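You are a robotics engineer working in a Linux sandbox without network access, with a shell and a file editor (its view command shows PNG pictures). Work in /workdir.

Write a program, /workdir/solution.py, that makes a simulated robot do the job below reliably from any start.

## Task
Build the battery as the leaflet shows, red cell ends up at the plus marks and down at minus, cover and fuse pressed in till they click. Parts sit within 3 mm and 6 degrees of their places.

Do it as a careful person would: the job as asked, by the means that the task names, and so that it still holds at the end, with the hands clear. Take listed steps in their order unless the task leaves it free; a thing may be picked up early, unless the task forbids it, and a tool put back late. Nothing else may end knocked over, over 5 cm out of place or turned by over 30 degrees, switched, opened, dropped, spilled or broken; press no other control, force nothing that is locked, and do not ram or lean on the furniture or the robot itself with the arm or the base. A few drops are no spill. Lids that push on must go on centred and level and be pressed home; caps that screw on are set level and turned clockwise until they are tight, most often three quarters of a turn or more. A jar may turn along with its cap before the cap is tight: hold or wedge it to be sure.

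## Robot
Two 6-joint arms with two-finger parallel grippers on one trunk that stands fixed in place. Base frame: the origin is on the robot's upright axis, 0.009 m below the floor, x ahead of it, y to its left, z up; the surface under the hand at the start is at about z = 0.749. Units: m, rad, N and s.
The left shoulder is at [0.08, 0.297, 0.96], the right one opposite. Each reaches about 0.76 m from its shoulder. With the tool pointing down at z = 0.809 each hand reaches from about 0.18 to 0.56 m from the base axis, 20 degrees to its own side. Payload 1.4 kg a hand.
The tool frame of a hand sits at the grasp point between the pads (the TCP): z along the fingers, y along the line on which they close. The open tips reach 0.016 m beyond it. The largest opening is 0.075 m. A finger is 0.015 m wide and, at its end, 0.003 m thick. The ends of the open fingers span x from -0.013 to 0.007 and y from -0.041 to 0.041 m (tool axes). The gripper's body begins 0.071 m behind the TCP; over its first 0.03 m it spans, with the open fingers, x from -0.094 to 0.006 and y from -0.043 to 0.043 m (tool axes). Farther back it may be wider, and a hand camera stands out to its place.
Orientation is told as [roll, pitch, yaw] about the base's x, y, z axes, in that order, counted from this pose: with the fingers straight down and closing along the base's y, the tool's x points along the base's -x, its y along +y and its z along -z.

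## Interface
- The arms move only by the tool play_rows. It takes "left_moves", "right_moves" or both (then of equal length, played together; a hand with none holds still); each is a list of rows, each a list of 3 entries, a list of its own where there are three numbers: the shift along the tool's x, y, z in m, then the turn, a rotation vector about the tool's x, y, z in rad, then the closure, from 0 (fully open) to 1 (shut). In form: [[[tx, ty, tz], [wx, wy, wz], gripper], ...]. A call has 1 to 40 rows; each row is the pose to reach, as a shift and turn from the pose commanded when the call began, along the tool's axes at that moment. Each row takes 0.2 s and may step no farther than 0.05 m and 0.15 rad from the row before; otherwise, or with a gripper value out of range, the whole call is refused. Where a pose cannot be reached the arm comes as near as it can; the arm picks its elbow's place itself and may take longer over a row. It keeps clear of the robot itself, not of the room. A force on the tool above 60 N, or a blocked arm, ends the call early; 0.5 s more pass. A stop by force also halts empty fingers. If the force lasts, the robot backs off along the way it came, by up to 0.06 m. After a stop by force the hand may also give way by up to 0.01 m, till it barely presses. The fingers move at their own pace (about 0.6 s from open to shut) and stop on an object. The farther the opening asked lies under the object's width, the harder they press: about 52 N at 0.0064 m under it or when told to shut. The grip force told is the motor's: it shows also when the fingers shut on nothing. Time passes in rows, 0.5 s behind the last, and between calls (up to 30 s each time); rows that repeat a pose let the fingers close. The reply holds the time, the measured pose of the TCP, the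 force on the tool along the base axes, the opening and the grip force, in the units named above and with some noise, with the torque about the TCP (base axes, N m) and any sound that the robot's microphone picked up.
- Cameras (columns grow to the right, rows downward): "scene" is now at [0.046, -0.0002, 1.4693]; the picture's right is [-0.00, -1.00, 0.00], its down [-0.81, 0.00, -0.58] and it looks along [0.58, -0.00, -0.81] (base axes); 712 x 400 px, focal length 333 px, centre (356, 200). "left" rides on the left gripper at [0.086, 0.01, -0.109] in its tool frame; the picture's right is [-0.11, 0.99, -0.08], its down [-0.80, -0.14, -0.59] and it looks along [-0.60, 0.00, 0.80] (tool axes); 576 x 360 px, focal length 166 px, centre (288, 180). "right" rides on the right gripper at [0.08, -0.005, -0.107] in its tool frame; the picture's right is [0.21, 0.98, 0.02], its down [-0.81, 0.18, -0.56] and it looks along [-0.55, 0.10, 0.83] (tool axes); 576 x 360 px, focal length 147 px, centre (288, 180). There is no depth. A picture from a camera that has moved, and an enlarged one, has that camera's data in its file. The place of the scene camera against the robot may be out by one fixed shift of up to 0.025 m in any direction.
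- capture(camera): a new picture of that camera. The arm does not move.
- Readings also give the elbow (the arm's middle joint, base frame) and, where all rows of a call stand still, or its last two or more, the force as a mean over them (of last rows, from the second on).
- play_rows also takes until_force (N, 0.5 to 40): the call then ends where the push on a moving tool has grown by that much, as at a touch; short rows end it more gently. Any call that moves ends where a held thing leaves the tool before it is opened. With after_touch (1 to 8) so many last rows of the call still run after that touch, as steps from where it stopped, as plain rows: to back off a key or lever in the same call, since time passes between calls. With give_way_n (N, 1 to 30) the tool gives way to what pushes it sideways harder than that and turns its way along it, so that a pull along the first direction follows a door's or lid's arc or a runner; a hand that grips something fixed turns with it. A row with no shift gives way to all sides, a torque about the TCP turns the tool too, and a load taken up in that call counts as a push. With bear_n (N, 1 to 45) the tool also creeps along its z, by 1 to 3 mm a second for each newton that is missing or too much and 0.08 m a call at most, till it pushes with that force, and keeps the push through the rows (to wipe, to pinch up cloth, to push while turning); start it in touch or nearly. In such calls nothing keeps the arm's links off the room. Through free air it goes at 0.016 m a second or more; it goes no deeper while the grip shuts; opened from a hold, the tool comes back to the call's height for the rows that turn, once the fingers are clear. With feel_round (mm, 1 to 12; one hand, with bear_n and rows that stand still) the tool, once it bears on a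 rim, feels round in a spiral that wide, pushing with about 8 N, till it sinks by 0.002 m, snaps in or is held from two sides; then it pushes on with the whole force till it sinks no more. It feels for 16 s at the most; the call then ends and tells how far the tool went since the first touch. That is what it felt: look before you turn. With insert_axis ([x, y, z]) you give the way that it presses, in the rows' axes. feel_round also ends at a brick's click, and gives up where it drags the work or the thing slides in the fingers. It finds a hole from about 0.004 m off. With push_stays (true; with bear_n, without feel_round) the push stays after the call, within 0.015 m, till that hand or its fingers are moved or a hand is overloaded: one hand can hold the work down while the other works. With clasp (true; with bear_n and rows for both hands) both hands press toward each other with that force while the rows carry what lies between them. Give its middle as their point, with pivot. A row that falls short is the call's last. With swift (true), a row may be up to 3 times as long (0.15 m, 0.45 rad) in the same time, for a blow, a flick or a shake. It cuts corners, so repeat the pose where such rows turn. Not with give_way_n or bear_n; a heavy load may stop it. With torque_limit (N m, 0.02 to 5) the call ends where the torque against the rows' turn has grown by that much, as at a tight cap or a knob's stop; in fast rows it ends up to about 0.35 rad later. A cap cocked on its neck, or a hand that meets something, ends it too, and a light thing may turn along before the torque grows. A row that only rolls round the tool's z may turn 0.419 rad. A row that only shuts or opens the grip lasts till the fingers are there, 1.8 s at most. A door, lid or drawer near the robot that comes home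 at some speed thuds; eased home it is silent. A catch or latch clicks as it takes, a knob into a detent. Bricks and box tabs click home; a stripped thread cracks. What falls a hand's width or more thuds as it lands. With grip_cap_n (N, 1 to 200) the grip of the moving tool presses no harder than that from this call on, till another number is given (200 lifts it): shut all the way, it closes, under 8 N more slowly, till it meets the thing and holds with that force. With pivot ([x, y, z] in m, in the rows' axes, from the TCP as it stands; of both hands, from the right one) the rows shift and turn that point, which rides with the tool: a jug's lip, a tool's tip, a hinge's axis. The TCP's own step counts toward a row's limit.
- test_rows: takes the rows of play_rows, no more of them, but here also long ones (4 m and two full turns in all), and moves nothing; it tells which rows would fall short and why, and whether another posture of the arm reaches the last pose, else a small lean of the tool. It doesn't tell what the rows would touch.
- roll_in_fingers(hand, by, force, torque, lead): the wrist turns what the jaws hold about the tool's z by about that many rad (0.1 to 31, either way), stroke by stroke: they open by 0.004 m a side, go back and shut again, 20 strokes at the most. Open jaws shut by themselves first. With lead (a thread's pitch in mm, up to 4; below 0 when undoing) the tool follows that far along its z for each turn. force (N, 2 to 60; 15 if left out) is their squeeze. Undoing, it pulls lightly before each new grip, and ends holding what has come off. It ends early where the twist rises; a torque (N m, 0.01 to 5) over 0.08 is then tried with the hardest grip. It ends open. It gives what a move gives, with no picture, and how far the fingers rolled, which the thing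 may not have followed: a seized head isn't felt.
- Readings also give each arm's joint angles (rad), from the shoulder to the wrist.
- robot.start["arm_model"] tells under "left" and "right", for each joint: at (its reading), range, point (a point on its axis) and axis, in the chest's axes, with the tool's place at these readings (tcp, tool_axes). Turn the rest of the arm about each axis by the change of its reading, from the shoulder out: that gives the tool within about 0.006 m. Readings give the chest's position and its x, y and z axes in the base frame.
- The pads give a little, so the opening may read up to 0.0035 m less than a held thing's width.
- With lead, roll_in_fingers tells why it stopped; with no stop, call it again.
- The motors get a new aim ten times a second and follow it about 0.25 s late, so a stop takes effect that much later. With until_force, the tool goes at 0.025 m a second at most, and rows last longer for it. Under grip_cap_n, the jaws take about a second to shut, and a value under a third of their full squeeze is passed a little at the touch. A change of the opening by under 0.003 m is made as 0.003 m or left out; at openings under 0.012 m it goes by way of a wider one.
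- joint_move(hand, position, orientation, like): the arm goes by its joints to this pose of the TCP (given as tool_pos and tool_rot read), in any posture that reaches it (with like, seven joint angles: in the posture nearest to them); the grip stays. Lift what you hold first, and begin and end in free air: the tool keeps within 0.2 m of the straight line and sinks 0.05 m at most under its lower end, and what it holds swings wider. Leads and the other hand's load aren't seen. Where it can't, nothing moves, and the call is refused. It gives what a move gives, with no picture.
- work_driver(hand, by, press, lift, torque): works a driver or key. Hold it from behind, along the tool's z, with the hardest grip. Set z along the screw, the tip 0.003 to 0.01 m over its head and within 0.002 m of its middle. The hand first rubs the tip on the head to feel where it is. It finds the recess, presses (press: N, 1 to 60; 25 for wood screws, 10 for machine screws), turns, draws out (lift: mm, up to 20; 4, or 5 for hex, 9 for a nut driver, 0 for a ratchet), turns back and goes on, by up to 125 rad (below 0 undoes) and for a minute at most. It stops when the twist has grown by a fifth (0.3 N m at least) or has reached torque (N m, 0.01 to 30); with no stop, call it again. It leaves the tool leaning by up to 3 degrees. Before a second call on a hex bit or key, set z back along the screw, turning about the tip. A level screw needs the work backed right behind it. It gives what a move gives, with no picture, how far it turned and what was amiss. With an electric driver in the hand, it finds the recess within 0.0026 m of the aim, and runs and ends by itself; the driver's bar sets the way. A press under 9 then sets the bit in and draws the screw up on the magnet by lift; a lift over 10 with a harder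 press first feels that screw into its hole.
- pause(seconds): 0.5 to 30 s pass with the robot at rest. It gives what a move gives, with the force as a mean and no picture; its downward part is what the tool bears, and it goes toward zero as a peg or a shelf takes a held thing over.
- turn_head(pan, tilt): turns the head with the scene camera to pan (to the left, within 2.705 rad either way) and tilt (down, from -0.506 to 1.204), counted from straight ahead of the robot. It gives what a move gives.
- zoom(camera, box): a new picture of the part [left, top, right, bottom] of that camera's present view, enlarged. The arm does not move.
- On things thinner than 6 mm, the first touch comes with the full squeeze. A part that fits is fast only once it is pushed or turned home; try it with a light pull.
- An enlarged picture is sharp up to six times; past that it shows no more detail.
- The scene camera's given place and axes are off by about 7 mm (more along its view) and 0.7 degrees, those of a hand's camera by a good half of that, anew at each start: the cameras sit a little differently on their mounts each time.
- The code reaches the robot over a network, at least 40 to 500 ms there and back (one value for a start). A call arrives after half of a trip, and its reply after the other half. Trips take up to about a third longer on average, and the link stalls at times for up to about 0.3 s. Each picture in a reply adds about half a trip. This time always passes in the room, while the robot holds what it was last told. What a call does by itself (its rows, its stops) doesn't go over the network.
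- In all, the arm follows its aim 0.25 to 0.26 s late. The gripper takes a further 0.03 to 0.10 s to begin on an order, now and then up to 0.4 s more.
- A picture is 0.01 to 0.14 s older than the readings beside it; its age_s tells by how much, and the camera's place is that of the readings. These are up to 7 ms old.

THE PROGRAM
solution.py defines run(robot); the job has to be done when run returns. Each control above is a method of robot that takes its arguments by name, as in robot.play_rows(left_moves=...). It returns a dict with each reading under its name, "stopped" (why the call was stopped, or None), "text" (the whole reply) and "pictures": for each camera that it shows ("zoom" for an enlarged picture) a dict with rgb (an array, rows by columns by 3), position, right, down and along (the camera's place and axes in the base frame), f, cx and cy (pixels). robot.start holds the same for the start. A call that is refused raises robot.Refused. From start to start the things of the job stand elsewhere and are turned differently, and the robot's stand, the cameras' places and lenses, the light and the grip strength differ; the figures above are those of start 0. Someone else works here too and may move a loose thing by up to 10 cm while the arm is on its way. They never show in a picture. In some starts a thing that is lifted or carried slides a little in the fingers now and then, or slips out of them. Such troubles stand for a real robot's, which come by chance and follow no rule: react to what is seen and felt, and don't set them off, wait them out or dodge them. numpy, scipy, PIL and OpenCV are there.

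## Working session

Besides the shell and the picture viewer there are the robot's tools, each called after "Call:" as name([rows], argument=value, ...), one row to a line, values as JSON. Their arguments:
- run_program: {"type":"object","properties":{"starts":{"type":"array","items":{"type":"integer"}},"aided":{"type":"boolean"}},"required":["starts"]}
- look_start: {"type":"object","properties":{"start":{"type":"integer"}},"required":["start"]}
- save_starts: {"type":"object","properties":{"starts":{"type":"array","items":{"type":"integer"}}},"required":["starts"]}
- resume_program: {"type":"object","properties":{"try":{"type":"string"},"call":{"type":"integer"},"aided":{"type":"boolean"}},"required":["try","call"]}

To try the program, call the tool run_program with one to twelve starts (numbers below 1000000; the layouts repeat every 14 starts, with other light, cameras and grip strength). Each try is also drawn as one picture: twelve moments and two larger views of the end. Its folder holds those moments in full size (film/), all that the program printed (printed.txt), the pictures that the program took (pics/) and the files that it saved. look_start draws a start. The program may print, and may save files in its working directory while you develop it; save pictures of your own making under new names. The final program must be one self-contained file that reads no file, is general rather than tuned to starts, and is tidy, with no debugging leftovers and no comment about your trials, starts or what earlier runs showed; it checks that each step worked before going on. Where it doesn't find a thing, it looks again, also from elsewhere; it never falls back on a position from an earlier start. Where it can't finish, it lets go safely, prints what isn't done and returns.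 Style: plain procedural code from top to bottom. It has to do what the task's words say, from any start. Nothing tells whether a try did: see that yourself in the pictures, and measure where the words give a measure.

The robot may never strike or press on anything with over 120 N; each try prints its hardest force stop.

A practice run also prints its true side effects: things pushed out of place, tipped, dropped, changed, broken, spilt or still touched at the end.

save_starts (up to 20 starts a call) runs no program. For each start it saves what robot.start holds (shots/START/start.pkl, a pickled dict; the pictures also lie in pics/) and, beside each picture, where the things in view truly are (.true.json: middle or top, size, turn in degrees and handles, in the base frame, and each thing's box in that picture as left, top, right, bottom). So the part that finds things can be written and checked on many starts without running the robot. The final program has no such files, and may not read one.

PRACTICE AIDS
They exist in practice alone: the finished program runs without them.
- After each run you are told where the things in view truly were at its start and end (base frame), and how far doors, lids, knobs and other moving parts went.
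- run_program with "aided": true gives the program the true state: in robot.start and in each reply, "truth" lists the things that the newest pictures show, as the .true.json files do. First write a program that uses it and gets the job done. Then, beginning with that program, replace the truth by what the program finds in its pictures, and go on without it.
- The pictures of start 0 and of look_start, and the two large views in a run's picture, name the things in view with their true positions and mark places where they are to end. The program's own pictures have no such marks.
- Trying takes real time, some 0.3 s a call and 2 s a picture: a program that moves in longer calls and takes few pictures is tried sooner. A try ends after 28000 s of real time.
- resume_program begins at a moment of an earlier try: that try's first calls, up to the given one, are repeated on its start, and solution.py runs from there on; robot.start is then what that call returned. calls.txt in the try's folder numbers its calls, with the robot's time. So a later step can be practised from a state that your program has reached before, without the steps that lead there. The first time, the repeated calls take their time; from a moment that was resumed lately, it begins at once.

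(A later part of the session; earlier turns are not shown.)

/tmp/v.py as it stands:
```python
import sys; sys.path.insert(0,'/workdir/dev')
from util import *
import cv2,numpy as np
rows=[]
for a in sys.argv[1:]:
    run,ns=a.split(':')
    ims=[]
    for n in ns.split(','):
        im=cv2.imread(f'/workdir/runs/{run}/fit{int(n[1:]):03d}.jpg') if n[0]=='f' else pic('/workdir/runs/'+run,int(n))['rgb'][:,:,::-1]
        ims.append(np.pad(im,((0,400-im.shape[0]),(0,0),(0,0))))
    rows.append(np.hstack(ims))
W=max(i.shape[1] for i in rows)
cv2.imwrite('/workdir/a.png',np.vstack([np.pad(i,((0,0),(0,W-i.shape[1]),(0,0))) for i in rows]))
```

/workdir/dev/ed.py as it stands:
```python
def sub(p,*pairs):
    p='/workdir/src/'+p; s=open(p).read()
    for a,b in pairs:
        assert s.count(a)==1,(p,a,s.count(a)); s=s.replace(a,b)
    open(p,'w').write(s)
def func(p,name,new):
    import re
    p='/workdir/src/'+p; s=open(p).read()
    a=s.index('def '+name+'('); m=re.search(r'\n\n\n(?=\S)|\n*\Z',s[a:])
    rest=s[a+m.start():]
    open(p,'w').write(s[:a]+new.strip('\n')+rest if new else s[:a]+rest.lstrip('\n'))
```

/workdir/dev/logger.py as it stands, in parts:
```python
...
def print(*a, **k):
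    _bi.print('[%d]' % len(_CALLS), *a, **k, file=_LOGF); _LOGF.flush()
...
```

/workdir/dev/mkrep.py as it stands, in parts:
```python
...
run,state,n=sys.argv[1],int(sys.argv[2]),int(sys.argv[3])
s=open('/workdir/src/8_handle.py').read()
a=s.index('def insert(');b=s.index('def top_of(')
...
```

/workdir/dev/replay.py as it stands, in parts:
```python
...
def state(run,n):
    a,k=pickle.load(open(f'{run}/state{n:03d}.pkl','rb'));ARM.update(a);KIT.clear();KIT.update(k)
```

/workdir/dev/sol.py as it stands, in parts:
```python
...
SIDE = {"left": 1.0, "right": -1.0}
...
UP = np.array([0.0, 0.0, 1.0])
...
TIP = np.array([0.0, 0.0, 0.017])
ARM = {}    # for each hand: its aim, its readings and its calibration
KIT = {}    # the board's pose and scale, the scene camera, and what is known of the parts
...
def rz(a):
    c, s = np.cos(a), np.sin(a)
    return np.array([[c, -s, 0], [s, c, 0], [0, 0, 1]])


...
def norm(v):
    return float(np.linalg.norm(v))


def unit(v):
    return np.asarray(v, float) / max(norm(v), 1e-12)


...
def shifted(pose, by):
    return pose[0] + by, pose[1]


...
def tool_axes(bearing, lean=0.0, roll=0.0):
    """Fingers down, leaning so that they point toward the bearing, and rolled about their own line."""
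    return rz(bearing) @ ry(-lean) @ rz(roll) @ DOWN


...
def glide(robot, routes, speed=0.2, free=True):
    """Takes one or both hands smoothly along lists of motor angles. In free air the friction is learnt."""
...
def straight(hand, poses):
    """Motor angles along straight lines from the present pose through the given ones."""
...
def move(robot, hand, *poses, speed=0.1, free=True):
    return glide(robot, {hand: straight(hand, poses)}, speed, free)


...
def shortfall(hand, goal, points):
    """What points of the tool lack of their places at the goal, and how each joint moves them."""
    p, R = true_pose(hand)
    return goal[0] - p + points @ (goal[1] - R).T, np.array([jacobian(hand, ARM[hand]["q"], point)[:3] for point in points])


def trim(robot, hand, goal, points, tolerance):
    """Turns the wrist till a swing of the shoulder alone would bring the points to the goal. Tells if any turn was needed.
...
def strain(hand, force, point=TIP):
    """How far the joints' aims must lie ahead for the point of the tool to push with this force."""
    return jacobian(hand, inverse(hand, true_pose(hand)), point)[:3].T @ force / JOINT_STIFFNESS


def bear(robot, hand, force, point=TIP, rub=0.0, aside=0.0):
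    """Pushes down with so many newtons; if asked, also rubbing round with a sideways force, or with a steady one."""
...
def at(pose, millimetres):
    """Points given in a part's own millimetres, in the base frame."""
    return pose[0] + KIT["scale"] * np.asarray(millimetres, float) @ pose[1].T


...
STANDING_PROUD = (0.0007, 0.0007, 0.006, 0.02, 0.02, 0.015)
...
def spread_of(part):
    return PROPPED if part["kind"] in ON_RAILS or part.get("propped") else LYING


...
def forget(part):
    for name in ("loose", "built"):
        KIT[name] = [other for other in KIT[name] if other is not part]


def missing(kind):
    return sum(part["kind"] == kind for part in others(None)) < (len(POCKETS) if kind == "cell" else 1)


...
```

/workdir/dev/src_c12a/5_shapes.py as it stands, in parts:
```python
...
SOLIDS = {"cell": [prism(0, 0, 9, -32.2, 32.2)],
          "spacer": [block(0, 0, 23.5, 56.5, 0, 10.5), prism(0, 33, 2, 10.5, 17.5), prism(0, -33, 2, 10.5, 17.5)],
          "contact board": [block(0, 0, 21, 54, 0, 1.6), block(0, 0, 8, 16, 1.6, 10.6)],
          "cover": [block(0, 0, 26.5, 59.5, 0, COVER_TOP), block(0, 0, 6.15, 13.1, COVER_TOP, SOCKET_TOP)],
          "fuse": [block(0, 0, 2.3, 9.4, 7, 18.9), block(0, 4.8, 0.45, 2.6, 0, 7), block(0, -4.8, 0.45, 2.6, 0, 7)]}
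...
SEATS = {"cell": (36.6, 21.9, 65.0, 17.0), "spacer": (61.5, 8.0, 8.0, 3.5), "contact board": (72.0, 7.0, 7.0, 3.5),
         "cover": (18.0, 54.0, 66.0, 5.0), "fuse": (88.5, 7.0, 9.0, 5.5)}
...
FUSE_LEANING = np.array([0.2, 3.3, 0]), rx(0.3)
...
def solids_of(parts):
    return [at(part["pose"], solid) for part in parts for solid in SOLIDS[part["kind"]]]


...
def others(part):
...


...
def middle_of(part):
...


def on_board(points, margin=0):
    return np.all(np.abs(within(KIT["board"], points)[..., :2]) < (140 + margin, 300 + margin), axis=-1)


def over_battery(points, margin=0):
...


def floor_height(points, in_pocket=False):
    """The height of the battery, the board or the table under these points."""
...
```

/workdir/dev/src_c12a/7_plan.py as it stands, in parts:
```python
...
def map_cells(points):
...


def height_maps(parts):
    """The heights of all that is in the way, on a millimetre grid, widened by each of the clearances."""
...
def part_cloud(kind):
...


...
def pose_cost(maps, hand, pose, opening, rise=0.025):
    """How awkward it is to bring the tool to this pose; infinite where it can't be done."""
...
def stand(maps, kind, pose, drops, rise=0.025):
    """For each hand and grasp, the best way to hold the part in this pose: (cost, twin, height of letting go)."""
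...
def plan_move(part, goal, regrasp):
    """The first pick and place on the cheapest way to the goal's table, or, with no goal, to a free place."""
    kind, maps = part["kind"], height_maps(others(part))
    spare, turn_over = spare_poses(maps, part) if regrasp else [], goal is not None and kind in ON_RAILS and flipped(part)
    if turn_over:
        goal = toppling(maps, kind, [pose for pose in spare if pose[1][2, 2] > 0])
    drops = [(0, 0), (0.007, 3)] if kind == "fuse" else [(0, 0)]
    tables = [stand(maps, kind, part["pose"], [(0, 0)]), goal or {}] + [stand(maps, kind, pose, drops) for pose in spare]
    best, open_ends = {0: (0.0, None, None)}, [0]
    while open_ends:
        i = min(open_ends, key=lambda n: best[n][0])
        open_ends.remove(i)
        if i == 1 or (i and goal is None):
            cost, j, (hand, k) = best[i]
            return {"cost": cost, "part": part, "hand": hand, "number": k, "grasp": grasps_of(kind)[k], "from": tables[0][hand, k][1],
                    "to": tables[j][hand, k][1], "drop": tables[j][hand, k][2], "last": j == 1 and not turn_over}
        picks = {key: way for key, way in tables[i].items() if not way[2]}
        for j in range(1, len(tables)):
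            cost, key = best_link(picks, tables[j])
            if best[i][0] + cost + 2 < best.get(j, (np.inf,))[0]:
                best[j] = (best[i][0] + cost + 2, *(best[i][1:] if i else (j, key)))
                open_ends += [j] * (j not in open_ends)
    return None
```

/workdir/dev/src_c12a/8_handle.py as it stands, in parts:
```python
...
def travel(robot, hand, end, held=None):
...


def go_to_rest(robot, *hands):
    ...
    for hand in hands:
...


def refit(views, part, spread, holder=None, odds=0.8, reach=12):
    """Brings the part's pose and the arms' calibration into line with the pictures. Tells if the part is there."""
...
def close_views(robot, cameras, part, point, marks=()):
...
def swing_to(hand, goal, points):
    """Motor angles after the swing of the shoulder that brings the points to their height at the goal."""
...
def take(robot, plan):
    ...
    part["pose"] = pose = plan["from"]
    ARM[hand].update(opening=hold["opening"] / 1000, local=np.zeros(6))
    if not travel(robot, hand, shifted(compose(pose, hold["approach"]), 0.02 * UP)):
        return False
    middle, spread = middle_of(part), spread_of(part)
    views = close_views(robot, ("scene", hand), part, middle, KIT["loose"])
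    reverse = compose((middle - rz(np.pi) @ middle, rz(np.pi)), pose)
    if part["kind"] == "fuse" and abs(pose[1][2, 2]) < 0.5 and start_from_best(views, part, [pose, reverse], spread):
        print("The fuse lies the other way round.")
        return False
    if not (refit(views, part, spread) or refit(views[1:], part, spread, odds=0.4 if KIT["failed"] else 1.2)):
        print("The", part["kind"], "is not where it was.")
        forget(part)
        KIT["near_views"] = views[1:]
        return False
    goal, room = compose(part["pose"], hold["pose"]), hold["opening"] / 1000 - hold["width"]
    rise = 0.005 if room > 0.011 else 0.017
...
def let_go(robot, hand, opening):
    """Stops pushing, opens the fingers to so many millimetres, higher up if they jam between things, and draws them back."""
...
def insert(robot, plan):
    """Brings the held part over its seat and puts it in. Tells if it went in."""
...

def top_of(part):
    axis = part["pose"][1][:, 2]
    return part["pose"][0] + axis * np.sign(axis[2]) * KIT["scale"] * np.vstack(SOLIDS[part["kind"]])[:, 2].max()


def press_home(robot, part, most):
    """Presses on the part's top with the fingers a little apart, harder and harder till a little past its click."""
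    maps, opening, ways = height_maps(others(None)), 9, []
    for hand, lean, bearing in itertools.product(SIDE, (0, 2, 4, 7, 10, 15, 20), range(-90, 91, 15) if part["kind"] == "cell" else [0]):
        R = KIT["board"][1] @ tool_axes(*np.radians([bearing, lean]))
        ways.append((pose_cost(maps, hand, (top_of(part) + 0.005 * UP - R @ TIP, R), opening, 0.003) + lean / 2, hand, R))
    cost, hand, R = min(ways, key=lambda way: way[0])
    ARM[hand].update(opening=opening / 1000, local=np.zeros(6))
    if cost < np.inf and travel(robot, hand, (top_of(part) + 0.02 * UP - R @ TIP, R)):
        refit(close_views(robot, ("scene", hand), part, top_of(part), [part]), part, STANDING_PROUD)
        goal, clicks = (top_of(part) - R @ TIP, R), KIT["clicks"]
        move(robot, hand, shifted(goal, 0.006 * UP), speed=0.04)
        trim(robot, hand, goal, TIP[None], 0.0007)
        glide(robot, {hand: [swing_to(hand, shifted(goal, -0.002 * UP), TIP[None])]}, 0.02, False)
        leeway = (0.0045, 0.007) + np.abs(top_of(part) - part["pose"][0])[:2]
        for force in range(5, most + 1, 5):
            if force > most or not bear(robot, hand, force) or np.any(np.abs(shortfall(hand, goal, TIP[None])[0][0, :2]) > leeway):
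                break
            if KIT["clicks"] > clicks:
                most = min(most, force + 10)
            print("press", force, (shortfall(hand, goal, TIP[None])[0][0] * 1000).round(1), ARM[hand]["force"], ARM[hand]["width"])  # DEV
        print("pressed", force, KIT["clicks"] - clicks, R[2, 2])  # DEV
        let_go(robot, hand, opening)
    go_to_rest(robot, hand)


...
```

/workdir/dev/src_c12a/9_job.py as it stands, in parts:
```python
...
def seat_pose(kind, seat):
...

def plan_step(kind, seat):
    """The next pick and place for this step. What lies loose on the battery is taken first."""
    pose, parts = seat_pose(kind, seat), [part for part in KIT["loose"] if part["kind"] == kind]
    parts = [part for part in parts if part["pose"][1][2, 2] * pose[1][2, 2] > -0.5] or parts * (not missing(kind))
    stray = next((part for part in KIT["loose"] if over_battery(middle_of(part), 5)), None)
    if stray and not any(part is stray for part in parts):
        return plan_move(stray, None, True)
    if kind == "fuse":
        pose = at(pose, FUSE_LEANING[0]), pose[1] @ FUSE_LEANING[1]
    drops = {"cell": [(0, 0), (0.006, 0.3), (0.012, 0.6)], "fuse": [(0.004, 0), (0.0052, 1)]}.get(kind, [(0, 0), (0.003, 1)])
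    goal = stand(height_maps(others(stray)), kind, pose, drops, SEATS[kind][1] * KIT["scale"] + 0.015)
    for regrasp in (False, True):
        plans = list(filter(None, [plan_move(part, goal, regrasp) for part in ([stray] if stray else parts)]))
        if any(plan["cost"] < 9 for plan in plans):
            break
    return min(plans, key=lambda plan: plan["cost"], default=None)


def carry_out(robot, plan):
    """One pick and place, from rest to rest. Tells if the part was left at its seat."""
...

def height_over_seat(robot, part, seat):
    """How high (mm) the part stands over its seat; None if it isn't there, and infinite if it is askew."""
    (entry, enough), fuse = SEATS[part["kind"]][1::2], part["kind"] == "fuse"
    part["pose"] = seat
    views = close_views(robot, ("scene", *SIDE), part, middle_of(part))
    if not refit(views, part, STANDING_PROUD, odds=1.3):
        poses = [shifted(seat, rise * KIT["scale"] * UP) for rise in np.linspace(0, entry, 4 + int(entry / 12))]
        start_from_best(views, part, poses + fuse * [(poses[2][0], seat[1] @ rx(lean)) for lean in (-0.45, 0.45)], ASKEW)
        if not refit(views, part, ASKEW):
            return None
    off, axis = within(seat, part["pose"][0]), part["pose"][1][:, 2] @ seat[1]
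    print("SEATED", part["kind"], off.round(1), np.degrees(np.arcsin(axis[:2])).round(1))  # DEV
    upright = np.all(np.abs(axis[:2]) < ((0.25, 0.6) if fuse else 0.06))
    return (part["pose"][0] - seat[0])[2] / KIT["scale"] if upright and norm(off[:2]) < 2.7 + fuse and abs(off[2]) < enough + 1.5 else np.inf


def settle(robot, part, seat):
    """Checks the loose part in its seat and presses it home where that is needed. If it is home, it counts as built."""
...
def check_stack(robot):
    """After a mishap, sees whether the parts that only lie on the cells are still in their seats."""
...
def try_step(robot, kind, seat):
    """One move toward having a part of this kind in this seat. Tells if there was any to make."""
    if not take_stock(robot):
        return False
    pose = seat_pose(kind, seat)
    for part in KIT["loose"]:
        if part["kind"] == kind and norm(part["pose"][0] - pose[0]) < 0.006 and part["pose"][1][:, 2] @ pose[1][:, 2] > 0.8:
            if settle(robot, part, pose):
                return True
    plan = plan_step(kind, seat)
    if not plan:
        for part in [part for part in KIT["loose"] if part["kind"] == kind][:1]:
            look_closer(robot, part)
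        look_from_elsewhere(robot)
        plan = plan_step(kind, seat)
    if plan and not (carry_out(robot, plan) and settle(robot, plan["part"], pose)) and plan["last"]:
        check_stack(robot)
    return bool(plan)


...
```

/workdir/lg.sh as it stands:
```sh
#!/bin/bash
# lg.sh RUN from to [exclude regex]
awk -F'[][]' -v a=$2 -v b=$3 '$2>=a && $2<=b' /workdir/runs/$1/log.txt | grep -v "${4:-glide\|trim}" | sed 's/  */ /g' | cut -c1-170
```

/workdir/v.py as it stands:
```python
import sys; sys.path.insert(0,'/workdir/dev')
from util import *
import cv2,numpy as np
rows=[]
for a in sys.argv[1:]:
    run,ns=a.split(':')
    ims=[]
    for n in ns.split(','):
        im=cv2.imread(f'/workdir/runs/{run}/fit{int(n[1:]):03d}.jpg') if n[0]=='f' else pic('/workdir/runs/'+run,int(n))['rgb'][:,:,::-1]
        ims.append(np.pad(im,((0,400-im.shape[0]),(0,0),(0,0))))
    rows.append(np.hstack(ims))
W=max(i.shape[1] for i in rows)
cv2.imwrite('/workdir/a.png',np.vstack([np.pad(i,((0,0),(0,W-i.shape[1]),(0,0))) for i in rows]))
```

View /workdir/a.png

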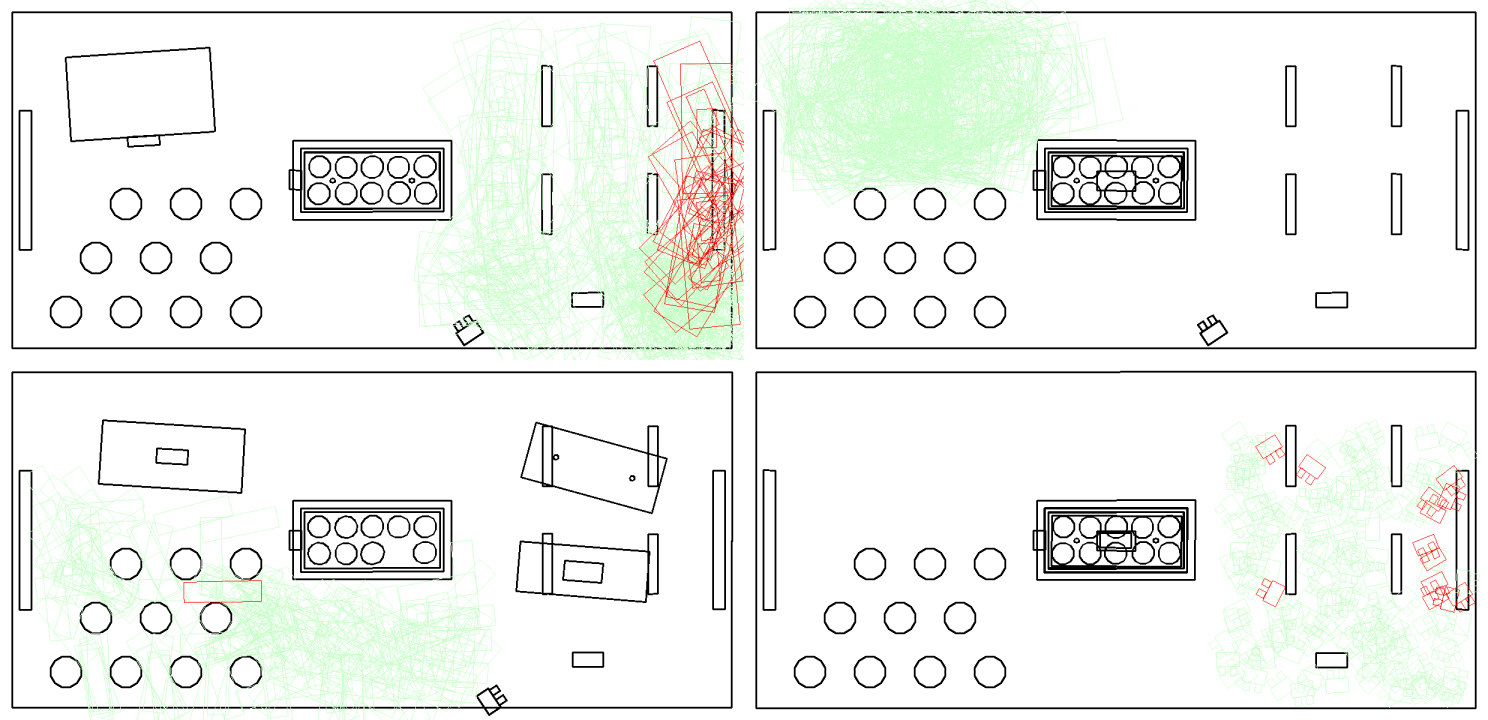

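```bash
cd /workdir/dev && cat > x.py <<'E'
from ed import *
sub('7_plan.py',('''                open_ends += [j] * (j not in open_ends)
    return None
''','''                open_ends += [j] * (j not in open_ends)
    return None


def plan_drag(part):
    """How to draw a low part under the fingertips to where it can be grasped: (hand, tool's axes, shift), or None."""
    maps, top, ways = height_maps(others(part)), top_of(part), []
    cloud = part["pose"][0] + part_cloud(part["kind"]) @ part["pose"][1].T
    for distance, angle in itertools.product((0.02, 0.04, 0.06, 0.09), np.radians(np.arange(0, 360, 15))):
        steps = np.outer(np.linspace(0, distance, 7), KIT["board"][1] @ rz(angle)[:, 0])
        rubs = [np.sum(maps[0][tuple(map_cells(cloud + step).T)] > cloud[:, 2] + 0.003) for step in steps]
        end = top + 1.2 * steps[-1]
        if max(rubs) > rubs[0] or floor_height(end) != floor_height(top) or end[0] < min(top[0], 0.25):
            continue
        ease = min((way[0] for way in stand(maps, part["kind"], shifted(part["pose"], steps[-1]), [(0, 0)]).values()), default=np.inf)
        for hand, bearing, lean in itertools.product(SIDE if ease < np.inf else (), range(-90, 91, 30), (0, 15)):
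            R = KIT["board"][1] @ tool_axes(*np.radians([bearing, lean]))
            cost = max(pose_cost(maps, hand, (top + step - R @ TIP, R), 0) for step in steps[::2])
            ways.append((cost + ease + 40 * distance + lean / 10, hand, R, steps[-1]))
    best = min(ways, key=lambda way: way[0], default=(np.inf,))
    return best[1:] if best[0] < np.inf and top[2] - floor_height(top) < 0.03 else None
'''))
func('8_handle.py','top_of','')
sub('5_shapes.py',('''def on_board(''','''def top_of(part):
    """The middle of the part's upper end, or of its upper side if it lies."""
    axis = part["pose"][1][:, 2]
    if abs(axis[2]) < 0.5:
        return np.r_[middle_of(part)[:2], solids_of([part])[0][:, 2].max()]
    heights = np.vstack(SOLIDS[part["kind"]])[:, 2]
    return at(part["pose"], (heights.max() if axis[2] > 0 else heights.min()) * UP)


def on_board('''))
func('8_handle.py','press_home','''
def touch(robot, hand, R, part, spread):
    """Sets the fingertips on the part's top. Gives the tool's pose there, or None if it didn't get there."""
    ARM[hand]["local"] = np.zeros(6)
    if not travel(robot, hand, (top_of(part) + 0.02 * UP - R @ TIP, R)):
        return None
    refit(close_views(robot, ("scene", hand), part, top_of(part), [part]), part, spread)
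    goal = top_of(part) - R @ TIP, R
    move(robot, hand, shifted(goal, 0.006 * UP), speed=0.04)
    trim(robot, hand, goal, TIP[None], 0.0007)
    glide(robot, {hand: [swing_to(hand, shifted(goal, -0.002 * UP), TIP[None])]}, 0.02, False)
    return goal


def press_home(robot, part, most):
    """Presses on the part's top with the fingers a little apart, harder and harder till a little past its click."""
    maps, opening, ways = height_maps(others(None)), 9, []
    for hand, lean, bearing in itertools.product(SIDE, (0, 2, 4, 7, 10, 15, 20), range(-90, 91, 15) if part["kind"] == "cell" else [0]):
        R = KIT["board"][1] @ tool_axes(*np.radians([bearing, lean]))
        ways.append((pose_cost(maps, hand, (top_of(part) + 0.005 * UP - R @ TIP, R), opening, 0.003) + lean / 2, hand, R))
    cost, hand, R = min(ways, key=lambda way: way[0])
    ARM[hand]["opening"] = opening / 1000
    clicks, goal = KIT["clicks"], cost < np.inf and touch(robot, hand, R, part, STANDING_PROUD)
    if goal:
        leeway = (0.0045, 0.007) + np.abs(top_of(part) - part["pose"][0])[:2]
        for force in range(5, most + 1, 5):
            if force > most or not bear(robot, hand, force) or np.any(np.abs(shortfall(hand, goal, TIP[None])[0][0, :2]) > leeway):
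                break
            if KIT["clicks"] > clicks:
                most = min(most, force + 10)
            print("press", force, (shortfall(hand, goal, TIP[None])[0][0] * 1000).round(1), ARM[hand]["force"], ARM[hand]["width"])  # DEV
        print("pressed", force, KIT["clicks"] - clicks, R[2, 2])  # DEV
        let_go(robot, hand, opening)
    go_to_rest(robot, hand)


def drag(robot, part, hand, R, shift):
    """Bears lightly on the part with the shut fingers and draws it along."""
    ARM[hand]["opening"] = 0.0
    goal = touch(robot, hand, R, part, spread_of(part))
    if goal and bear(robot, hand, 3):
        push = strain(hand, 1.5 * unit(shift) - 3 * UP)
        glide(robot, {hand: [q + push for q in straight(hand, [goal, shifted(goal, shift)])]}, 0.02, False)
    let_go(robot, hand, 0)
    go_to_rest(robot, hand)
    forget(part)
''')
sub('8_handle.py',('print("The fuse lies the other way round.")','print("The fuse does not lie as it seemed to.")'))
func('9_job.py','plan_step','''
def candidates(kind, pose):
    """The loose parts for a seat of this pose; those that have the wrong end up only if there are no others."""
    parts = [part for part in KIT["loose"] if part["kind"] == kind]
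    return [part for part in parts if part["pose"][1][2, 2] * pose[1][2, 2] > -0.5] or parts * (not missing(kind))


def plan_step(kind, seat):
    """The next pick and place for this step. What lies loose on the battery is taken first."""
    pose = seat_pose(kind, seat)
    parts, stray = candidates(kind, pose), next((part for part in KIT["loose"] if over_battery(middle_of(part), 5)), None)
    if stray and not any(part is stray for part in parts):
        return plan_move(stray, None, True)
    if kind == "fuse":
        pose = at(pose, FUSE_LEANING[0]), pose[1] @ FUSE_LEANING[1]
    drops = {"cell": [(0, 0), (0.006, 0.3), (0.012, 0.6)], "fuse": [(0.004, 0), (0.0052, 1)]}.get(kind, [(0, 0), (0.003, 1)])
    goal = stand(height_maps(others(stray)), kind, pose, drops, SEATS[kind][1] * KIT["scale"] + 0.015)
    for regrasp in (False, True):
        plans = list(filter(None, [plan_move(part, goal, regrasp) for part in ([stray] if stray else parts)]))
        if any(plan["cost"] < 9 for plan in plans):
            break
    return min(plans, key=lambda plan: plan["cost"], default=None)
''')
sub('9_job.py',('''def height_over_seat(''','''def make_room(robot, part):
    """Where the fingers don't fit round a part, puts its neighbour aside or draws it into the open. Tells if there was a way."""
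    now, alone = [len(stand(height_maps(parts), part["kind"], part["pose"], [(0, 0)])) for parts in (others(part), KIT["built"])]
    nearest = sorted(KIT["loose"], key=lambda other: norm(middle_of(other) - middle_of(part)))
    plan = plan_move(nearest[1], None, True) if alone > now else None
    if plan:
        carry_out(robot, plan)
        return True
    way = plan_drag(part)
    print("DRAG", way and (way[0], way[2]))  # DEV
    if way:
        drag(robot, part, *way)
    return bool(way)


def height_over_seat('''),
('''        for part in [part for part in KIT["loose"] if part["kind"] == kind][:1]:
''','''        for part in candidates(kind, pose)[:1]:
'''),
('''    if plan and not (carry_out(robot, plan) and settle(robot, plan["part"], pose)) and plan["last"]:
        check_stack(robot)
    return bool(plan)
''','''    if not plan:
        return any(make_room(robot, part) for part in candidates(kind, pose))
    if not (carry_out(robot, plan) and settle(robot, plan["part"], pose)) and plan["last"]:
        check_stack(robot)
    return True
'''))
E
python3 x.py && cd .. && ./build.sh && cat > dev/t_drag.py <<'E'
import sys,time; sys.path.insert(0,'/workdir/dev')
from replay import *
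for run,n,kind in (('054_start203',580,'fuse'),('054_start209',636,'fuse'),('054_start196',363,'cell')):
    state('/workdir/runs/'+run,n)
    part=[p for p in KIT['loose'] if p['kind']==kind and abs(p['pose'][1][2,2])<.5][0]
    t=time.time(); w=plan_drag(part); print(run,w and (w[0],w[1][:,2],w[1][:,0],w[2]),time.time()-t,[len(stand(height_maps(parts), part["kind"], part["pose"], [(0, 0)])) for parts in (others(part), KIT["built"])])
E
python3 dev/t_drag.py; python3 mres.py '054_start203:560:try_step(robot,"fuse",None)
take_stock(robot)
print(plan_step("fuse",None)["cost"])' '054_start209:616:try_step(robot,"fuse",None)
take_stock(robot)
print(plan_step("fuse",None)["cost"])' '054_start196:343:for _ in range(4):
    if len(KIT["built"])<8: try_step(robot,"cell",((-11,-44,36.6),FLAT))'
```

```text
054_start203 ('right', array([ 0.,  0., -1.]), array([-0.9985, -0.0539,  0.    ]), array([0.0335, 0.0218, 0.    ])) 0.6460006237030029 [0, 0]
054_start209 ('right', array([ 0.,  0., -1.]), array([-0.9993,  0.0384,  0.    ]), array([-0.04  ,  0.0015,  0.    ])) 0.7593014240264893 [0, 0]
054_start196 None 0.0768427848815918 [0, 1]
054_start203 560 980.6
054_start209 616 990.5
054_start196 343 615.4
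```

```bash
cd /workdir && ./lg.sh 054_start204 255 360 'glide\|trim\|slid \|board 0\|slide\|press \|fit\|at grasp' | head -60; echo;  ./lg.sh 054_start204 690 935 'glide\|trim\|slid \|board 0\|slide\|press \|fit\|at grasp\|wedging' | head -80
```

```text
[256] SEATED cell [-0.1 -0.3 0. ] [-0.8 -0.4]
[256] STATE 5
[259] PLAN cell left 3.4 True 0.006 4 0.018 [-32. 225. 32.] [-11. 44. 37.]
[266] gripped 0.0177 0.0184 [-1. 1.1 -1.1]
[281] entering [ 0.4 -1.6 2.4]
[282] lowered 2 [-0. 0.5 -8.7] 0.0042
[282] let go True 0.0176
[289] guesses [ 0.25 0.23 0.2 -0.2 -0.47]
[289] The cell is not in its seat.
[289] STATE 5
[295] guesses [ 0.22 0.21 0.13 -0.26 -0.52]
[295] The cell is not in its seat.
[295] PLAN cell left 4.3 True 0.006 4 0.018 [-11. 44. 37.] [-11. 44. 37.]
[302] gripped 0.0177 0.0184 [-0.1 0.6 0.3]
[314] entering [ 1. -0.2 2.2]
[315] lowered 2 [ -0.9 0.6 -10.9] 0.0039
[316] lowered 2 [-0. 0.3 -3.1] 0.0039
[316] let go True 0.0177
[323] guesses [ 0.28 0.23 0.19 -0.28 -0.5 ]
[323] SEATED cell [ 0.8 -0. -0.7] [-1.6 0.7]
[323] STATE 6
[326] PLAN cell left 3.5 True 0.012 4 0.018 [-68. 256. 32.] [-11. -0. 37.]
[333] gripped 0.0178 0.0184 [ 0. -0.1 0.1]
[348] entering [-0.3 -0.8 2.9]
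[349] lowered 2 [ -0.6 -0.7 -11.1] 0.0139
[350] raised [ -0.9 -0.2 -13. ]
[350] let go True 0.0177
[357] guesses [ 0.24 0.21 0.17 -0.21 -0.42]
[357] The cell is not in its seat.
[357] STATE 6

[707] entering [1.1 0.7 2.8]
[715] wedged True [-2.8 1.3 4.7] [ 7.9 -16.4]
[717] let go True 0.0186
[724] guesses [ 0.53 0.51 0.45 0.23 -0.33 0.56]
[724] SEATED fuse [-0.5 1.3 5. ] [ 6.6 -22.7]
[735] pressed 20 0 -1.0
[742] guesses [ 0.07 0.01 -0.09 -0.35 -0.38 -0.15]
[742] SEATED fuse [ 8.9 -3.1 3.7] [-17.7 1.3]
[742] The fuse is not in its seat.
[742] STATE 13
[745] PLAN fuse right 2.8 True 0.004 23 0.019 [10. -3. 92.] [-0. 4. 88.]
[752] gripped 0.0181 0.0193 [0.1 0.1 0.2]
[768] STATE 13
[771] lost fuse [ 8. -3. 100.]
[773] found fuse [20. -4. 90.] [-1. 0.03 0. ] 132 3 0.27
[773] PLAN fuse left 8.4 False 0 11 0.019 [33. -4. 90.] [-100. -105. 2.]
[776] guesses [ 0.13 -0.07]
[779] gripped 0.0187 0.0193 [-0. 0.1 -0.5]
[789] STATE 13
[792] PLAN fuse right 5.5 True 0.0052 0 0.019 [-101. -105. 2.] [-0. 4. 88.]
[795] guesses [0.5 0.04]
[799] gripped 0.0186 0.0193 [ 0. 0.7 -0.8]
[825] entering [0. 1.2 0.7]
[833] wedged True [-2.1 1.8 3.8] [ 0.2 -16. ]
[835] let go True 0.0186
[842] guesses [ 0.49 0.48 0.44 0.43 -0.26 0.63]
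[842] SEATED fuse [-0.6 1.3 3.9] [ 8.8 -16.5]
[852] pressed 25 0 -1.0
[859] guesses [ 0.62 0.61 0.08 0.11 -0.27 -0.11]
[859] SEATED fuse [0.2 0.4 4.9] [34.8 -2.2]
[859] The fuse is not in its seat.
[859] STATE 13
[865] guesses [ 0.64 0.61 0.19 0.15 -0.23 -0.09]
[865] SEATED fuse [0.1 0.4 5. ] [35.4 -2.4]
[865] The fuse is not in its seat.
[865] PLAN fuse right 4.1 True 0.0052 25 0.019 [-0. 1. 93.] [-0. 4. 88.]
[871] gripped 0.019 0.0193 [ 0.5 -0.6 0.2]
[893] entering [-0.3 0.6 0.8]
[901] wedged True [0.4 1.9 4.1] [ -5.6 -16.5]
[902] let go True 0.0188
[909] guesses [ 0.38 0.39 0.4 0. -0.26 0.45]
[909] SEATED fuse [-0.4 1.9 3.9] [ -0.4 -19. ]
[924] TEXT heard: snap
[926] pressed 45 1 -1.0
[933] SEATED fuse [-0.6 -0.1 0.4] [1.5 0.2]
[933] STATE built
```

Call:
resume_program(try="054_start203", call=560)

```text
start 203: the program ran to its end; ended at 1035 s after 38 calls; force stops 0; side effects: pack board was pushed out of place; picture: runs/055_start203/film.png
truly, at the start (base frame, m): battery cell middle [0.416, 0.003, 0.788], turned 130.0 degrees; battery cell middle [0.429, 0.034, 0.788], turned -40.0 degrees; battery cell middle [0.394, 0.086, 0.788], turned -22.0 degrees; battery cell middle [0.391, 0.237, 0.776], turned -126.0 degrees; battery cell middle [0.461, 0.032, 0.788], turned -7.0 degrees; battery cell middle [0.436, 0.077, 0.788], turned -127.0 degrees; battery cell middle [0.468, 0.113, 0.788], turned 148.0 degrees; battery cell middle [0.487, 0.002, 0.788], turned -38.0 degrees; battery cell middle [0.506, 0.06, 0.788], turned -137.0 degrees; battery cell middle [0.503, 0.112, 0.788], turned -141.0 degrees; cell spacer middle [0.5, -0.279, 0.768], turned -179.0 degrees; contact board middle [0.61, -0.294, 0.766], turned 102.0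 degrees; battery cover middle [0.586, 0.107, 0.782], turned -68.0 degrees; blade fuse middle [0.444, -0.224, 0.757], turned 100.0 degrees; blue t-shirt middle [0.482, 0.397, 0.774], its own corners (two of the hem, then the upper outer ends) [[0.405, 0.386, 0.744], [0.476, 0.4, 0.744], [0.538, 0.299, 0.743], [0.424, 0.47, 0.743]], the middle of its top edge [0.568, 0.378, 0.747], 20% lying open; folded blue t-shirt middle [0.528, -0.567, 0.794], turned -87.0 degrees
truly, at the end (base frame, m): battery cell middle [0.386, -0.082, 0.792], turned 104.0 degrees; battery cell middle [0.363, -0.083, 0.792], turned -68.0 degrees; battery cell middle [0.389, -0.15, 0.792], turned 10.0 degrees; battery cell middle [0.362, -0.061, 0.792], turned -151.0 degrees; battery cell middle [0.367, -0.151, 0.792], turned 11.0 degrees; battery cell middle [0.385, -0.06, 0.792], turned -79.0 degrees; battery cell middle [0.364, -0.106, 0.792], turned 116.0 degrees; battery cell middle [0.387, -0.105, 0.792], turned -80.0 degrees; battery cell middle [0.388, -0.127, 0.792], turned -152.0 degrees; cell spacer middle [0.376, -0.105, 0.828], turned -87.0 degrees; contact board middle [0.375, -0.105, 0.834], turned -87.0 degrees; battery cover middle [0.376, -0.105, 0.813], turned 93.0 degrees; blade fuse middle [0.42, -0.354, 0.757], turned 122.0 degrees; blue t-shirt middle [0.482, 0.397, 0.774], its own corners (two of the hem, then the upper outer ends) [[0.405, 0.386, 0.744], [0.476, 0.4, 0.744], [0.538, 0.299, 0.743], [0.424, 0.47, 0.743]], the middle of its top edge [0.568, 0.378, 0.747], 20% lying open; folded blue t-shirt middle [0.528, -0.567, 0.794], turned -87.0 degrees; folded blue t-shirt middle [0.529, -0.566, 0.773], turned -86.0 degrees
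real s 84 cpu 19
```

Call:
resume_program(try="054_start196", call=343)

```text
start 196: the program ran to its end; ended at 876 s after 116 calls; force stops 0; side effects: pack board was pushed out of place; picture: runs/056_start196/film.png
truly, at the start (base frame, m): battery cell middle [0.455, 0.061, 0.795], turned -118.0 degrees; battery cell middle [0.459, 0.144, 0.795], turned 114.0 degrees; battery cell middle [0.44, 0.176, 0.795], turned 150.0 degrees; battery cell middle [0.445, 0.28, 0.795], turned -72.0 degrees; battery cell middle [0.497, 0.063, 0.795], turned 76.0 degrees; battery cell middle [0.485, 0.19, 0.795], turned 96.0 degrees; battery cell middle [0.496, 0.226, 0.795], turned -162.0 degrees; battery cell middle [0.558, 0.103, 0.795], turned 46.0 degrees; battery cell middle [0.53, 0.146, 0.795], turned -35.0 degrees; battery cell middle [0.579, 0.21, 0.795], turned -20.0 degrees; cell spacer middle [0.608, -0.187, 0.779], turned 86.0 degrees; contact board middle [0.688, -0.174, 0.776], turned 103.0 degrees; battery cover middle [0.673, 0.205, 0.802], turned 95.0 degrees; blade fuse middle [0.501, -0.153, 0.764], turned -149.0 degrees; blue t-shirt middle [0.507, 0.489, 0.781], its own corners (two of the hem, then the upper outer ends) [[0.431, 0.472, 0.751], [0.501, 0.491, 0.751], [0.57, 0.395, 0.75], [0.444, 0.557, 0.75]], the middle of its top edge [0.594, 0.475, 0.754], 20% lying open; battery base middle [0.593, 0.003, 0.775], turned -83.0 degrees
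truly, at the end (base frame, m): battery cell middle [0.361, 0.015, 0.8], turned -66.0 degrees; battery cell middle [0.243, 0.117, 0.795], turned 114.0 degrees; battery cell middle [0.389, -0.028, 0.8], turned 155.0 degrees; battery cell middle [0.366, -0.03, 0.8], turned -66.0 degrees; battery cell middle [0.391, -0.05, 0.8], turned 52.0 degrees; battery cell middle [0.244, 0.017, 0.795], turned 73.0 degrees; battery cell middle [0.372, -0.075, 0.8], turned 122.0 degrees; battery cell middle [0.383, 0.018, 0.8], turned 97.0 degrees; battery cell middle [0.394, -0.073, 0.8], turned -71.0 degrees; battery cell middle [0.386, -0.005, 0.8], turned -43.0 degrees; cell spacer middle [0.391, -0.214, 0.779], turned 86.0 degrees; contact board middle [0.471, -0.201, 0.776], turned 103.0 degrees; battery cover middle [0.456, 0.178, 0.802], turned 95.0 degrees; blade fuse middle [0.284, -0.179, 0.764], turned -149.0 degrees; blue t-shirt middle [0.507, 0.489, 0.781], its own corners (two of the hem, then the upper outer ends) [[0.431, 0.472, 0.751], [0.501, 0.491, 0.751], [0.57, 0.395, 0.75], [0.444, 0.557, 0.75]], the middle of its top edge [0.594, 0.475, 0.754], 20% lying open; folded blue t-shirt middle [0.614, -0.471, 0.801], turned -83.0 degrees
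real s 276 cpu 71
```

```bash
cd /workdir && ./lg.sh 055_start203 0 200 'trim\|slid '; ./lg.sh 056_start196 0 300 'glide\|trim\|slid \|fit\|props'; ./lg.sh 054_start204 283 295 'glide'; python3 v.py 054_start204:f289
```

```text
[0] 980.6
[3] lost fuse [ -98. -239. 2.]
[5] found fuse [ -4. -261. 2.] [ 0.84 0.54 -0. ] 118 12 0.28
[6] glide right [ 2. -2. 2. -4. 3. -4.] [ 0.6 -0.1 0.1] [-1. 1. -1. -1. 1. -1.] [-2.7 3.1 -0.7] 0.0
[8] glide right [-1. 3. -5. 4. 3. 0.] [-0.3 -0.7 0.3] [ 1. -1. 1. 1. 1. 1.] [ 1.2 -1.9 0.5] 0.0
[20] found fuse [ -4. -261. 2.] [ 0.85 0.53 -0. ] 99 15 0.28
[20] DRAG ('right', array([0.0335, 0.0218, 0. ]))
[21] glide right [ 0. 1. 2. 1. 3. -3.] [-1.1 -0.3 -0.5] [ 1. 1. 1. -1. 1. 1.] [ 0.1 -1.2 1.6] 0.0
[23] fit fuse s54/70 s11/12 r50/72 r0/0 moved [ 0.1 -0.3 -0. ] [0.1 0.2 0. ] [ 0. -1. 0. 5. 2. -7.]
[24] glide right [-4. -1. -1. 1. -2. -0.] [ 0.1 -1.1 0.4] [-1. 1. 1. -1. -1. 1.] [0.1 0.6 0.9] 0.0
[27] glide right [ 1. -11. -0. 1. -2. -1.] [2. 0.4 3.4] [0. 1. 0. 0. 0. 0.] [-1.5 -0.1 2.9] 0.0
[29] glide right [ -2. -12. -6. 32. 4. -2.] [-3.3 -1.1 6.6] [ 1. 1. -1. 1. -1. 1.] [-3.6 -1.4 3.4] 0.0
[32] glide right [-1. -1. 0. -1. -0. -0.] [ 0.3 -0.4 0.5] [ 0. -1. -1. 1. 0. 0.] [-1.1 0. -0.9] 0.0
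[33] glide right [-1. 4. -3. 4. -0. -2.] [-0.1 -0.4 -0.3] [-1. -1. 1. 1. -1. -1.] [ 1.7 -2.2 0.7] 0.0
[38] found fuse [ 33. -241. 2.] [ 0.83 0.56 -0. ] 134 12 0.18
[38] 8.108329217586368
[0] 616.5
[3] lost cell [-12. -43. 58.]
[5] found cell [-46. 193. 9.] [ 0.91 -0.4 -0. ] 51 4 0.34
[20] found cell [-45. 193. 9.] [ 0.92 -0.4 -0.01] 52 4 0.35
[20] PLAN cell left 2.2 False 0 33 0.019 [-84. 195. 32.] [-120. 60. 32.]
[26] at grasp [ 0.7 0.7 -1.3]
[27] gripped 0.0176 0.0186 [ 0.8 0.6 -1.1]
[40] PLAN cell left 32.8 False 0 87 0.067 [-45. 193. 9.] [-103. -30. 9.]
[48] at grasp [-0.3 0.7 -0.2]
[49] gripped 0.0662 0.0666 [-0.4 0.7 -0.1]
[62] PLAN cell right 8.3 False 0 44 0.019 [-102. -29. 9.] [ -95. -240. 9.]
[70] at grasp [ 0.9 -1.5 -0.5]
[71] gripped 0.0178 0.0186 [ 0.9 -1.3 -0.5]
[84] PLAN cell right 4.9 True 0 43 0.019 [ -92. -240. 9.] [-11. -44. 37.]
[90] at grasp [ 0. -0. -2.]
[91] gripped 0.0178 0.0186 [-0. 0. -1.9]
[107] entering [ 1. -0.2 0.6]
[108] lowered 2 [ -0. 0.7 -12. ] -0.004
[109] lowered 2 [-1.4 0.1 -0.7] -0.004
[109] let go True 0.0178
[116] SEATED cell [0.3 0.5 0.3] [-0.2 0.7]
[289] fit cell s40/66 s251/322 l25/66 l206/322 r24/66 r299/346 moved [ 0.7 -0.1 -0.5] [-0.5 -1.6 0. ] [ -1. 1. -12. 10. 5. -3.]
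[289] guesses [ 0.25 0.23 0.2 -0.2 -0.47]
[289] fit cell s40/66 s251/322 l19/66 l206/322 r28/66 r299/346 moved [ 0.8 -0.2 -0.3] [-0.6 -2. 1. ] [ -1. 1. -12. 10. 5. -3.]
[289] The cell is not in its seat.
[289] STATE 5
[295] fit cell s43/66 s249/323 l22/66 l296/322 r25/66 r302/346 moved [ 0.8 -0.1 -0.6] [-0.5 -1.8 0. ] [ -1. 1. -13. 11. 6. -3.]
[295] guesses [ 0.22 0.21 0.13 -0.26 -0.52]
[295] fit cell s41/66 s249/323 l16/66 l296/322 r28/66 r300/346 moved [ 0.9 -0.2 -0.3] [-0.6 -2.3 0.8] [ -1. 1. -13. 11. 6. -3.]
[295] The cell is not in its seat.
[295] PLAN cell left 4.3 True 0.006 4 0.018 [-11. 44. 37.] [-11. 44. 37.]
```

View /workdir/a.png

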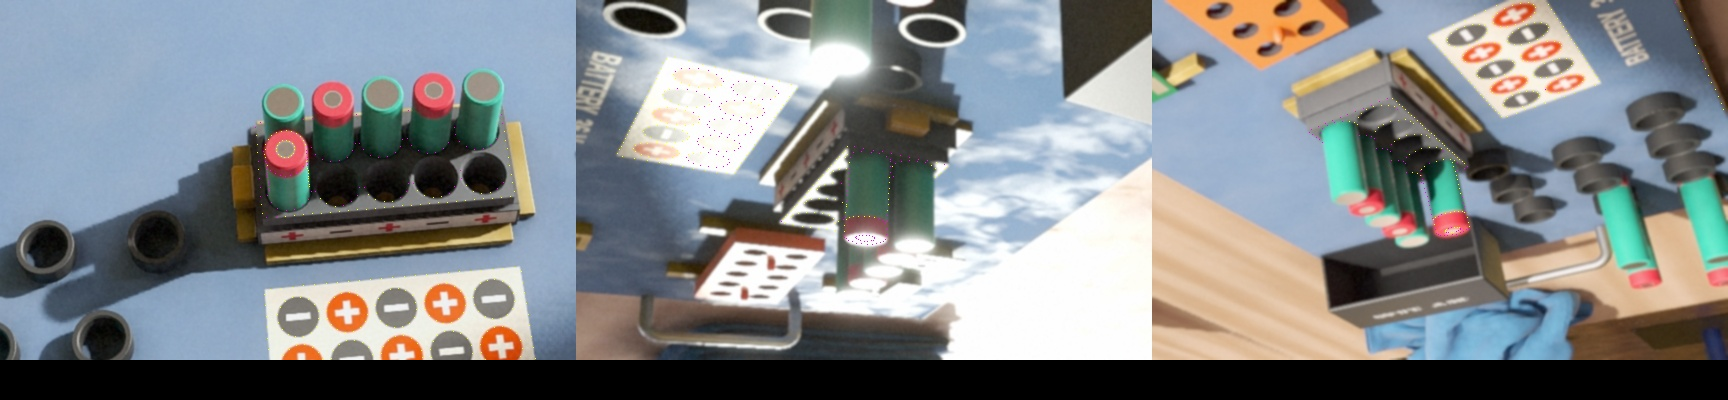

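```bash
cd /workdir; python3 - <<'E'
import glob,re,numpy as np
from collections import defaultdict
A=defaultdict(list)
for f in sorted(glob.glob('runs/04[158]_*/log.txt')+glob.glob('runs/05[14]_*/log.txt')+glob.glob('runs/036_*/log.txt')):
    by=defaultdict(list)
    for l in open(f):
        m=re.match(r'\[(\d+)\]',l)
        if m: by[int(m[1])].append(l)
    for n,ls in by.items():
        fits=[l for l in ls if ' fit ' in l]
        if not fits: continue
        kind=fits[0].split()[2]
        R=[]
        for l in fits:
            p=np.array(re.findall(r'[slr](\d+)/(\d+)',l),int)[::2].sum(0); R.append(round(p[0]/max(p[1]-p[0],1),2))
        what='held' if 'grip change' in fits[0] else 'seat' if len(re.findall(r'[slr](\d+)/(\d+)',fits[0]))==6 else 'take'
        A[kind,what].append((R[-1],f[14:17],n,R))
for k,v in sorted(A.items()):
    v.sort(); print(k,len(v),' '.join(f"{a}@{b}:{c}" for a,b,c,_ in v if a<1.15))
E
./lg.sh 054_start200 588 612 'trim\|slid'; grep -h "out of reach" runs/05[14]*/log.txt | cut -c1-220 | head
```

```text
('cell', 'held') 1421 0.78@181:430 0.78@209:230 0.79@167:425 0.79@209:331 0.79@209:383 0.81@192:208 0.83@195:386 0.84@135:328 0.85@139:401 0.86@136:281 0.86@209:443 0.87@209:414 0.89@135:384 0.89@206:409 0.9@136:379 0.9@137:305 0.92@135:209 0.92@158:468 0.93@130:265 0.93@153:228 0.93@155:210 0.93@209:259 0.93@209:263 0.94@136:285 0.95@139:244 0.96@130:366 0.96@136:254 0.97@126:225 0.97@158:504 0.97@194:378 0.97@206:238 0.97@207:418 0.97@208:209 0.98@136:138 0.98@139:463 0.98@209:327 1.0@136:437 1.01@142:205 1.01@194:241 1.01@195:450 1.02@204:378 1.03@202:214 1.03@206:405 1.04@135:235 1.04@139:284 1.04@153:379 1.05@137:206 1.05@139:434 1.05@143:213 1.05@169:329 1.05@195:419 1.05@196:206 1.05@204:206 1.06@137:366 1.06@194:305 1.07@137:238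 1.07@138:217 1.07@158:239 1.08@135:239 1.08@136:250 1.08@206:438 1.09@137:242 1.09@180:211 1.09@189:425 1.09@192:371 1.09@206:336 1.09@207:389 1.1@136:314 1.11@159:400 1.11@169:427 1.11@207:325 1.12@162:251 1.12@163:209 1.13@130:230 1.13@136:409 1.13@202:377 1.13@206:340 1.14@131:213 1.14@175:208 1.14@204:239
('cell', 'seat') 650 0.2@196:343 0.22@138:254 0.75@204:295 0.78@204:289 0.78@204:357 0.81@204:363 0.85@138:321 0.85@204:323 0.92@207:240 0.93@209:244 0.93@209:312 0.94@207:309 0.97@138:353 1.0@204:221 1.03@189:221 1.04@152:223 1.1@207:341 1.1@209:343 1.11@139:190 1.14@164:445 1.14@195:314 1.14@207:177
('cell', 'take') 665 0.58@136:233 0.73@139:120 1.0@139:388 1.12@138:100 1.14@209:118
('contact', 'held') 135 
('contact', 'seat') 65 0.25@141:472 1.05@206:516
('contact', 'take') 61 
('cover', 'held') 166 
('cover', 'seat') 106 
('cover', 'take') 169 0.14@143:570 0.25@169:527 0.27@143:623 0.29@143:598 0.3@143:545 0.3@143:648 0.41@143:690
('fuse', 'held') 382 0.55@204:763 0.66@204:758 0.83@147:567 1.04@171:605 1.08@131:553 1.08@139:626 1.08@204:833
('fuse', 'seat') 114 0.81@204:742
('fuse', 'take') 193 0.11@172:690 0.14@172:672 0.14@172:699 0.17@172:726 0.18@172:717 0.2@172:681 0.23@172:735 0.26@126:569 0.26@172:708 0.28@167:687 0.3@172:744 0.32@172:753 0.54@126:578 0.54@172:640 0.8@168:573 0.89@204:776
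('spacer', 'held') 123 
('spacer', 'seat') 63 0.2@208:429
('spacer', 'take') 61 
[588] glide left [ 3. -4. -9. 5. -2. 0.] [2. 0.2 3.8] [ 1. -1. -1. 1. 0. 0.] [-0.5 -0.6 -1.1] 0.0097
[589] glide left [ -3. -11. 3. -1. -5. -8.] [-1.1 -1.2 1.7] [ 1. -1. 1. -1. 1. 1.] [1.4 1.8 1.4] 0.0097
[592] fit cover s178/184 s135/135 l156/201 l206/207 r156/200 r200/200 moved [-0.7 0.6 0.2] [ 0. 0.3 -0.1] [-2. 4. 4. -5. -7. -6.]
[592] SEATED cover [-0.7 0.6 0.2] [ 0.3 -0. ]
[592] STATE 13
[595] PLAN fuse left 10.9 False 0 3 0.019 [-86. -18. 2.] [-111. -86. 2.]
[596] TEXT left hand out of reach, approached as far as the arm can: row 25 (row 25: the arm would meet the robot's body; short by 0.004 m and 0.0 rad)
[596] A move was stopped: stopped in row 25 (left hand): the arm was blocked (arm near the robot's body); the commanded pose is now the measured one
[599] glide left [ 3. 7. -5. 8. -2. 37.] [ 0.1 1.7 -0.7] [ 1. -1. 1. 1. 1. 1.] [2. 2.2 1.2] 0.0308
[599] STATE 13
[602] PLAN fuse right 11.3 False 0 17 0.019 [-86. -18. 2.] [-101. -251. 2.]
[603] glide right [ 6. -9. 8. -6. -3. 0.] [-2.2 1.4 1.1] [ 1. 1. 1. -1. 1. 1.] [0.1 0.1 2.7] 0.031
[605] guesses [0.48 0.2 ]
[605] fit fuse s0/0 s18/18 r52/80 r187/195 moved [-0.8 0.3 0.2] [ 0.8 0.3 -0.1] [ 0. 1. -1. 4. -1. -3.]
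[606] glide right [ 2. 3. -5. 3. -5. 2.] [-0.8 1.4 -0.2] [-1. 1. 1. -1. 0. 1.] [-0.7 0.3 1.6] 0.031
[608] glide right [-0. -2. 0. 1. -1. -0.] [-0.1 0.1 0.6] [0. 1. 0. 0. 0. 0.] [-0.6 -0.9 1.4] 0.031
[608] at grasp [ 0.3 0.7 -0.7]
[609] gripped 0.0187 0.0194 [ 0.4 1. -0.5]
[610] glide right [ -1. 7. -11. 7. -1. -2.] [ 1.1 1.2 -0.1] [ 0. -1. -1. 1. 0. 0.] [-0.3 -0.5 -1.7] 0.0187
[612] glide right [-1. -3. 0. 0. 14. -3.] [ 0.5 -2.6 0.4] [-1. 1. 1. -1. 1. 1.] [1.3 0.1 2.4] 0.0187
[694] TEXT left hand out of reach, approached as far as the arm can: row 24 (row 24: the arm would meet the robot's body; short by 0.011 m and 0.0 rad)
[694] A move was stopped: out of reach
[701] TEXT left hand out of reach, approached as far as the arm can: row 24 (row 24: the arm would meet the robot's body; short by 0.009 m and 0.0 rad)
[701] A move was stopped: out of reach
[596] TEXT left hand out of reach, approached as far as the arm can: row 25 (row 25: the arm would meet the robot's body; short by 0.004 m and 0.0 rad)
```

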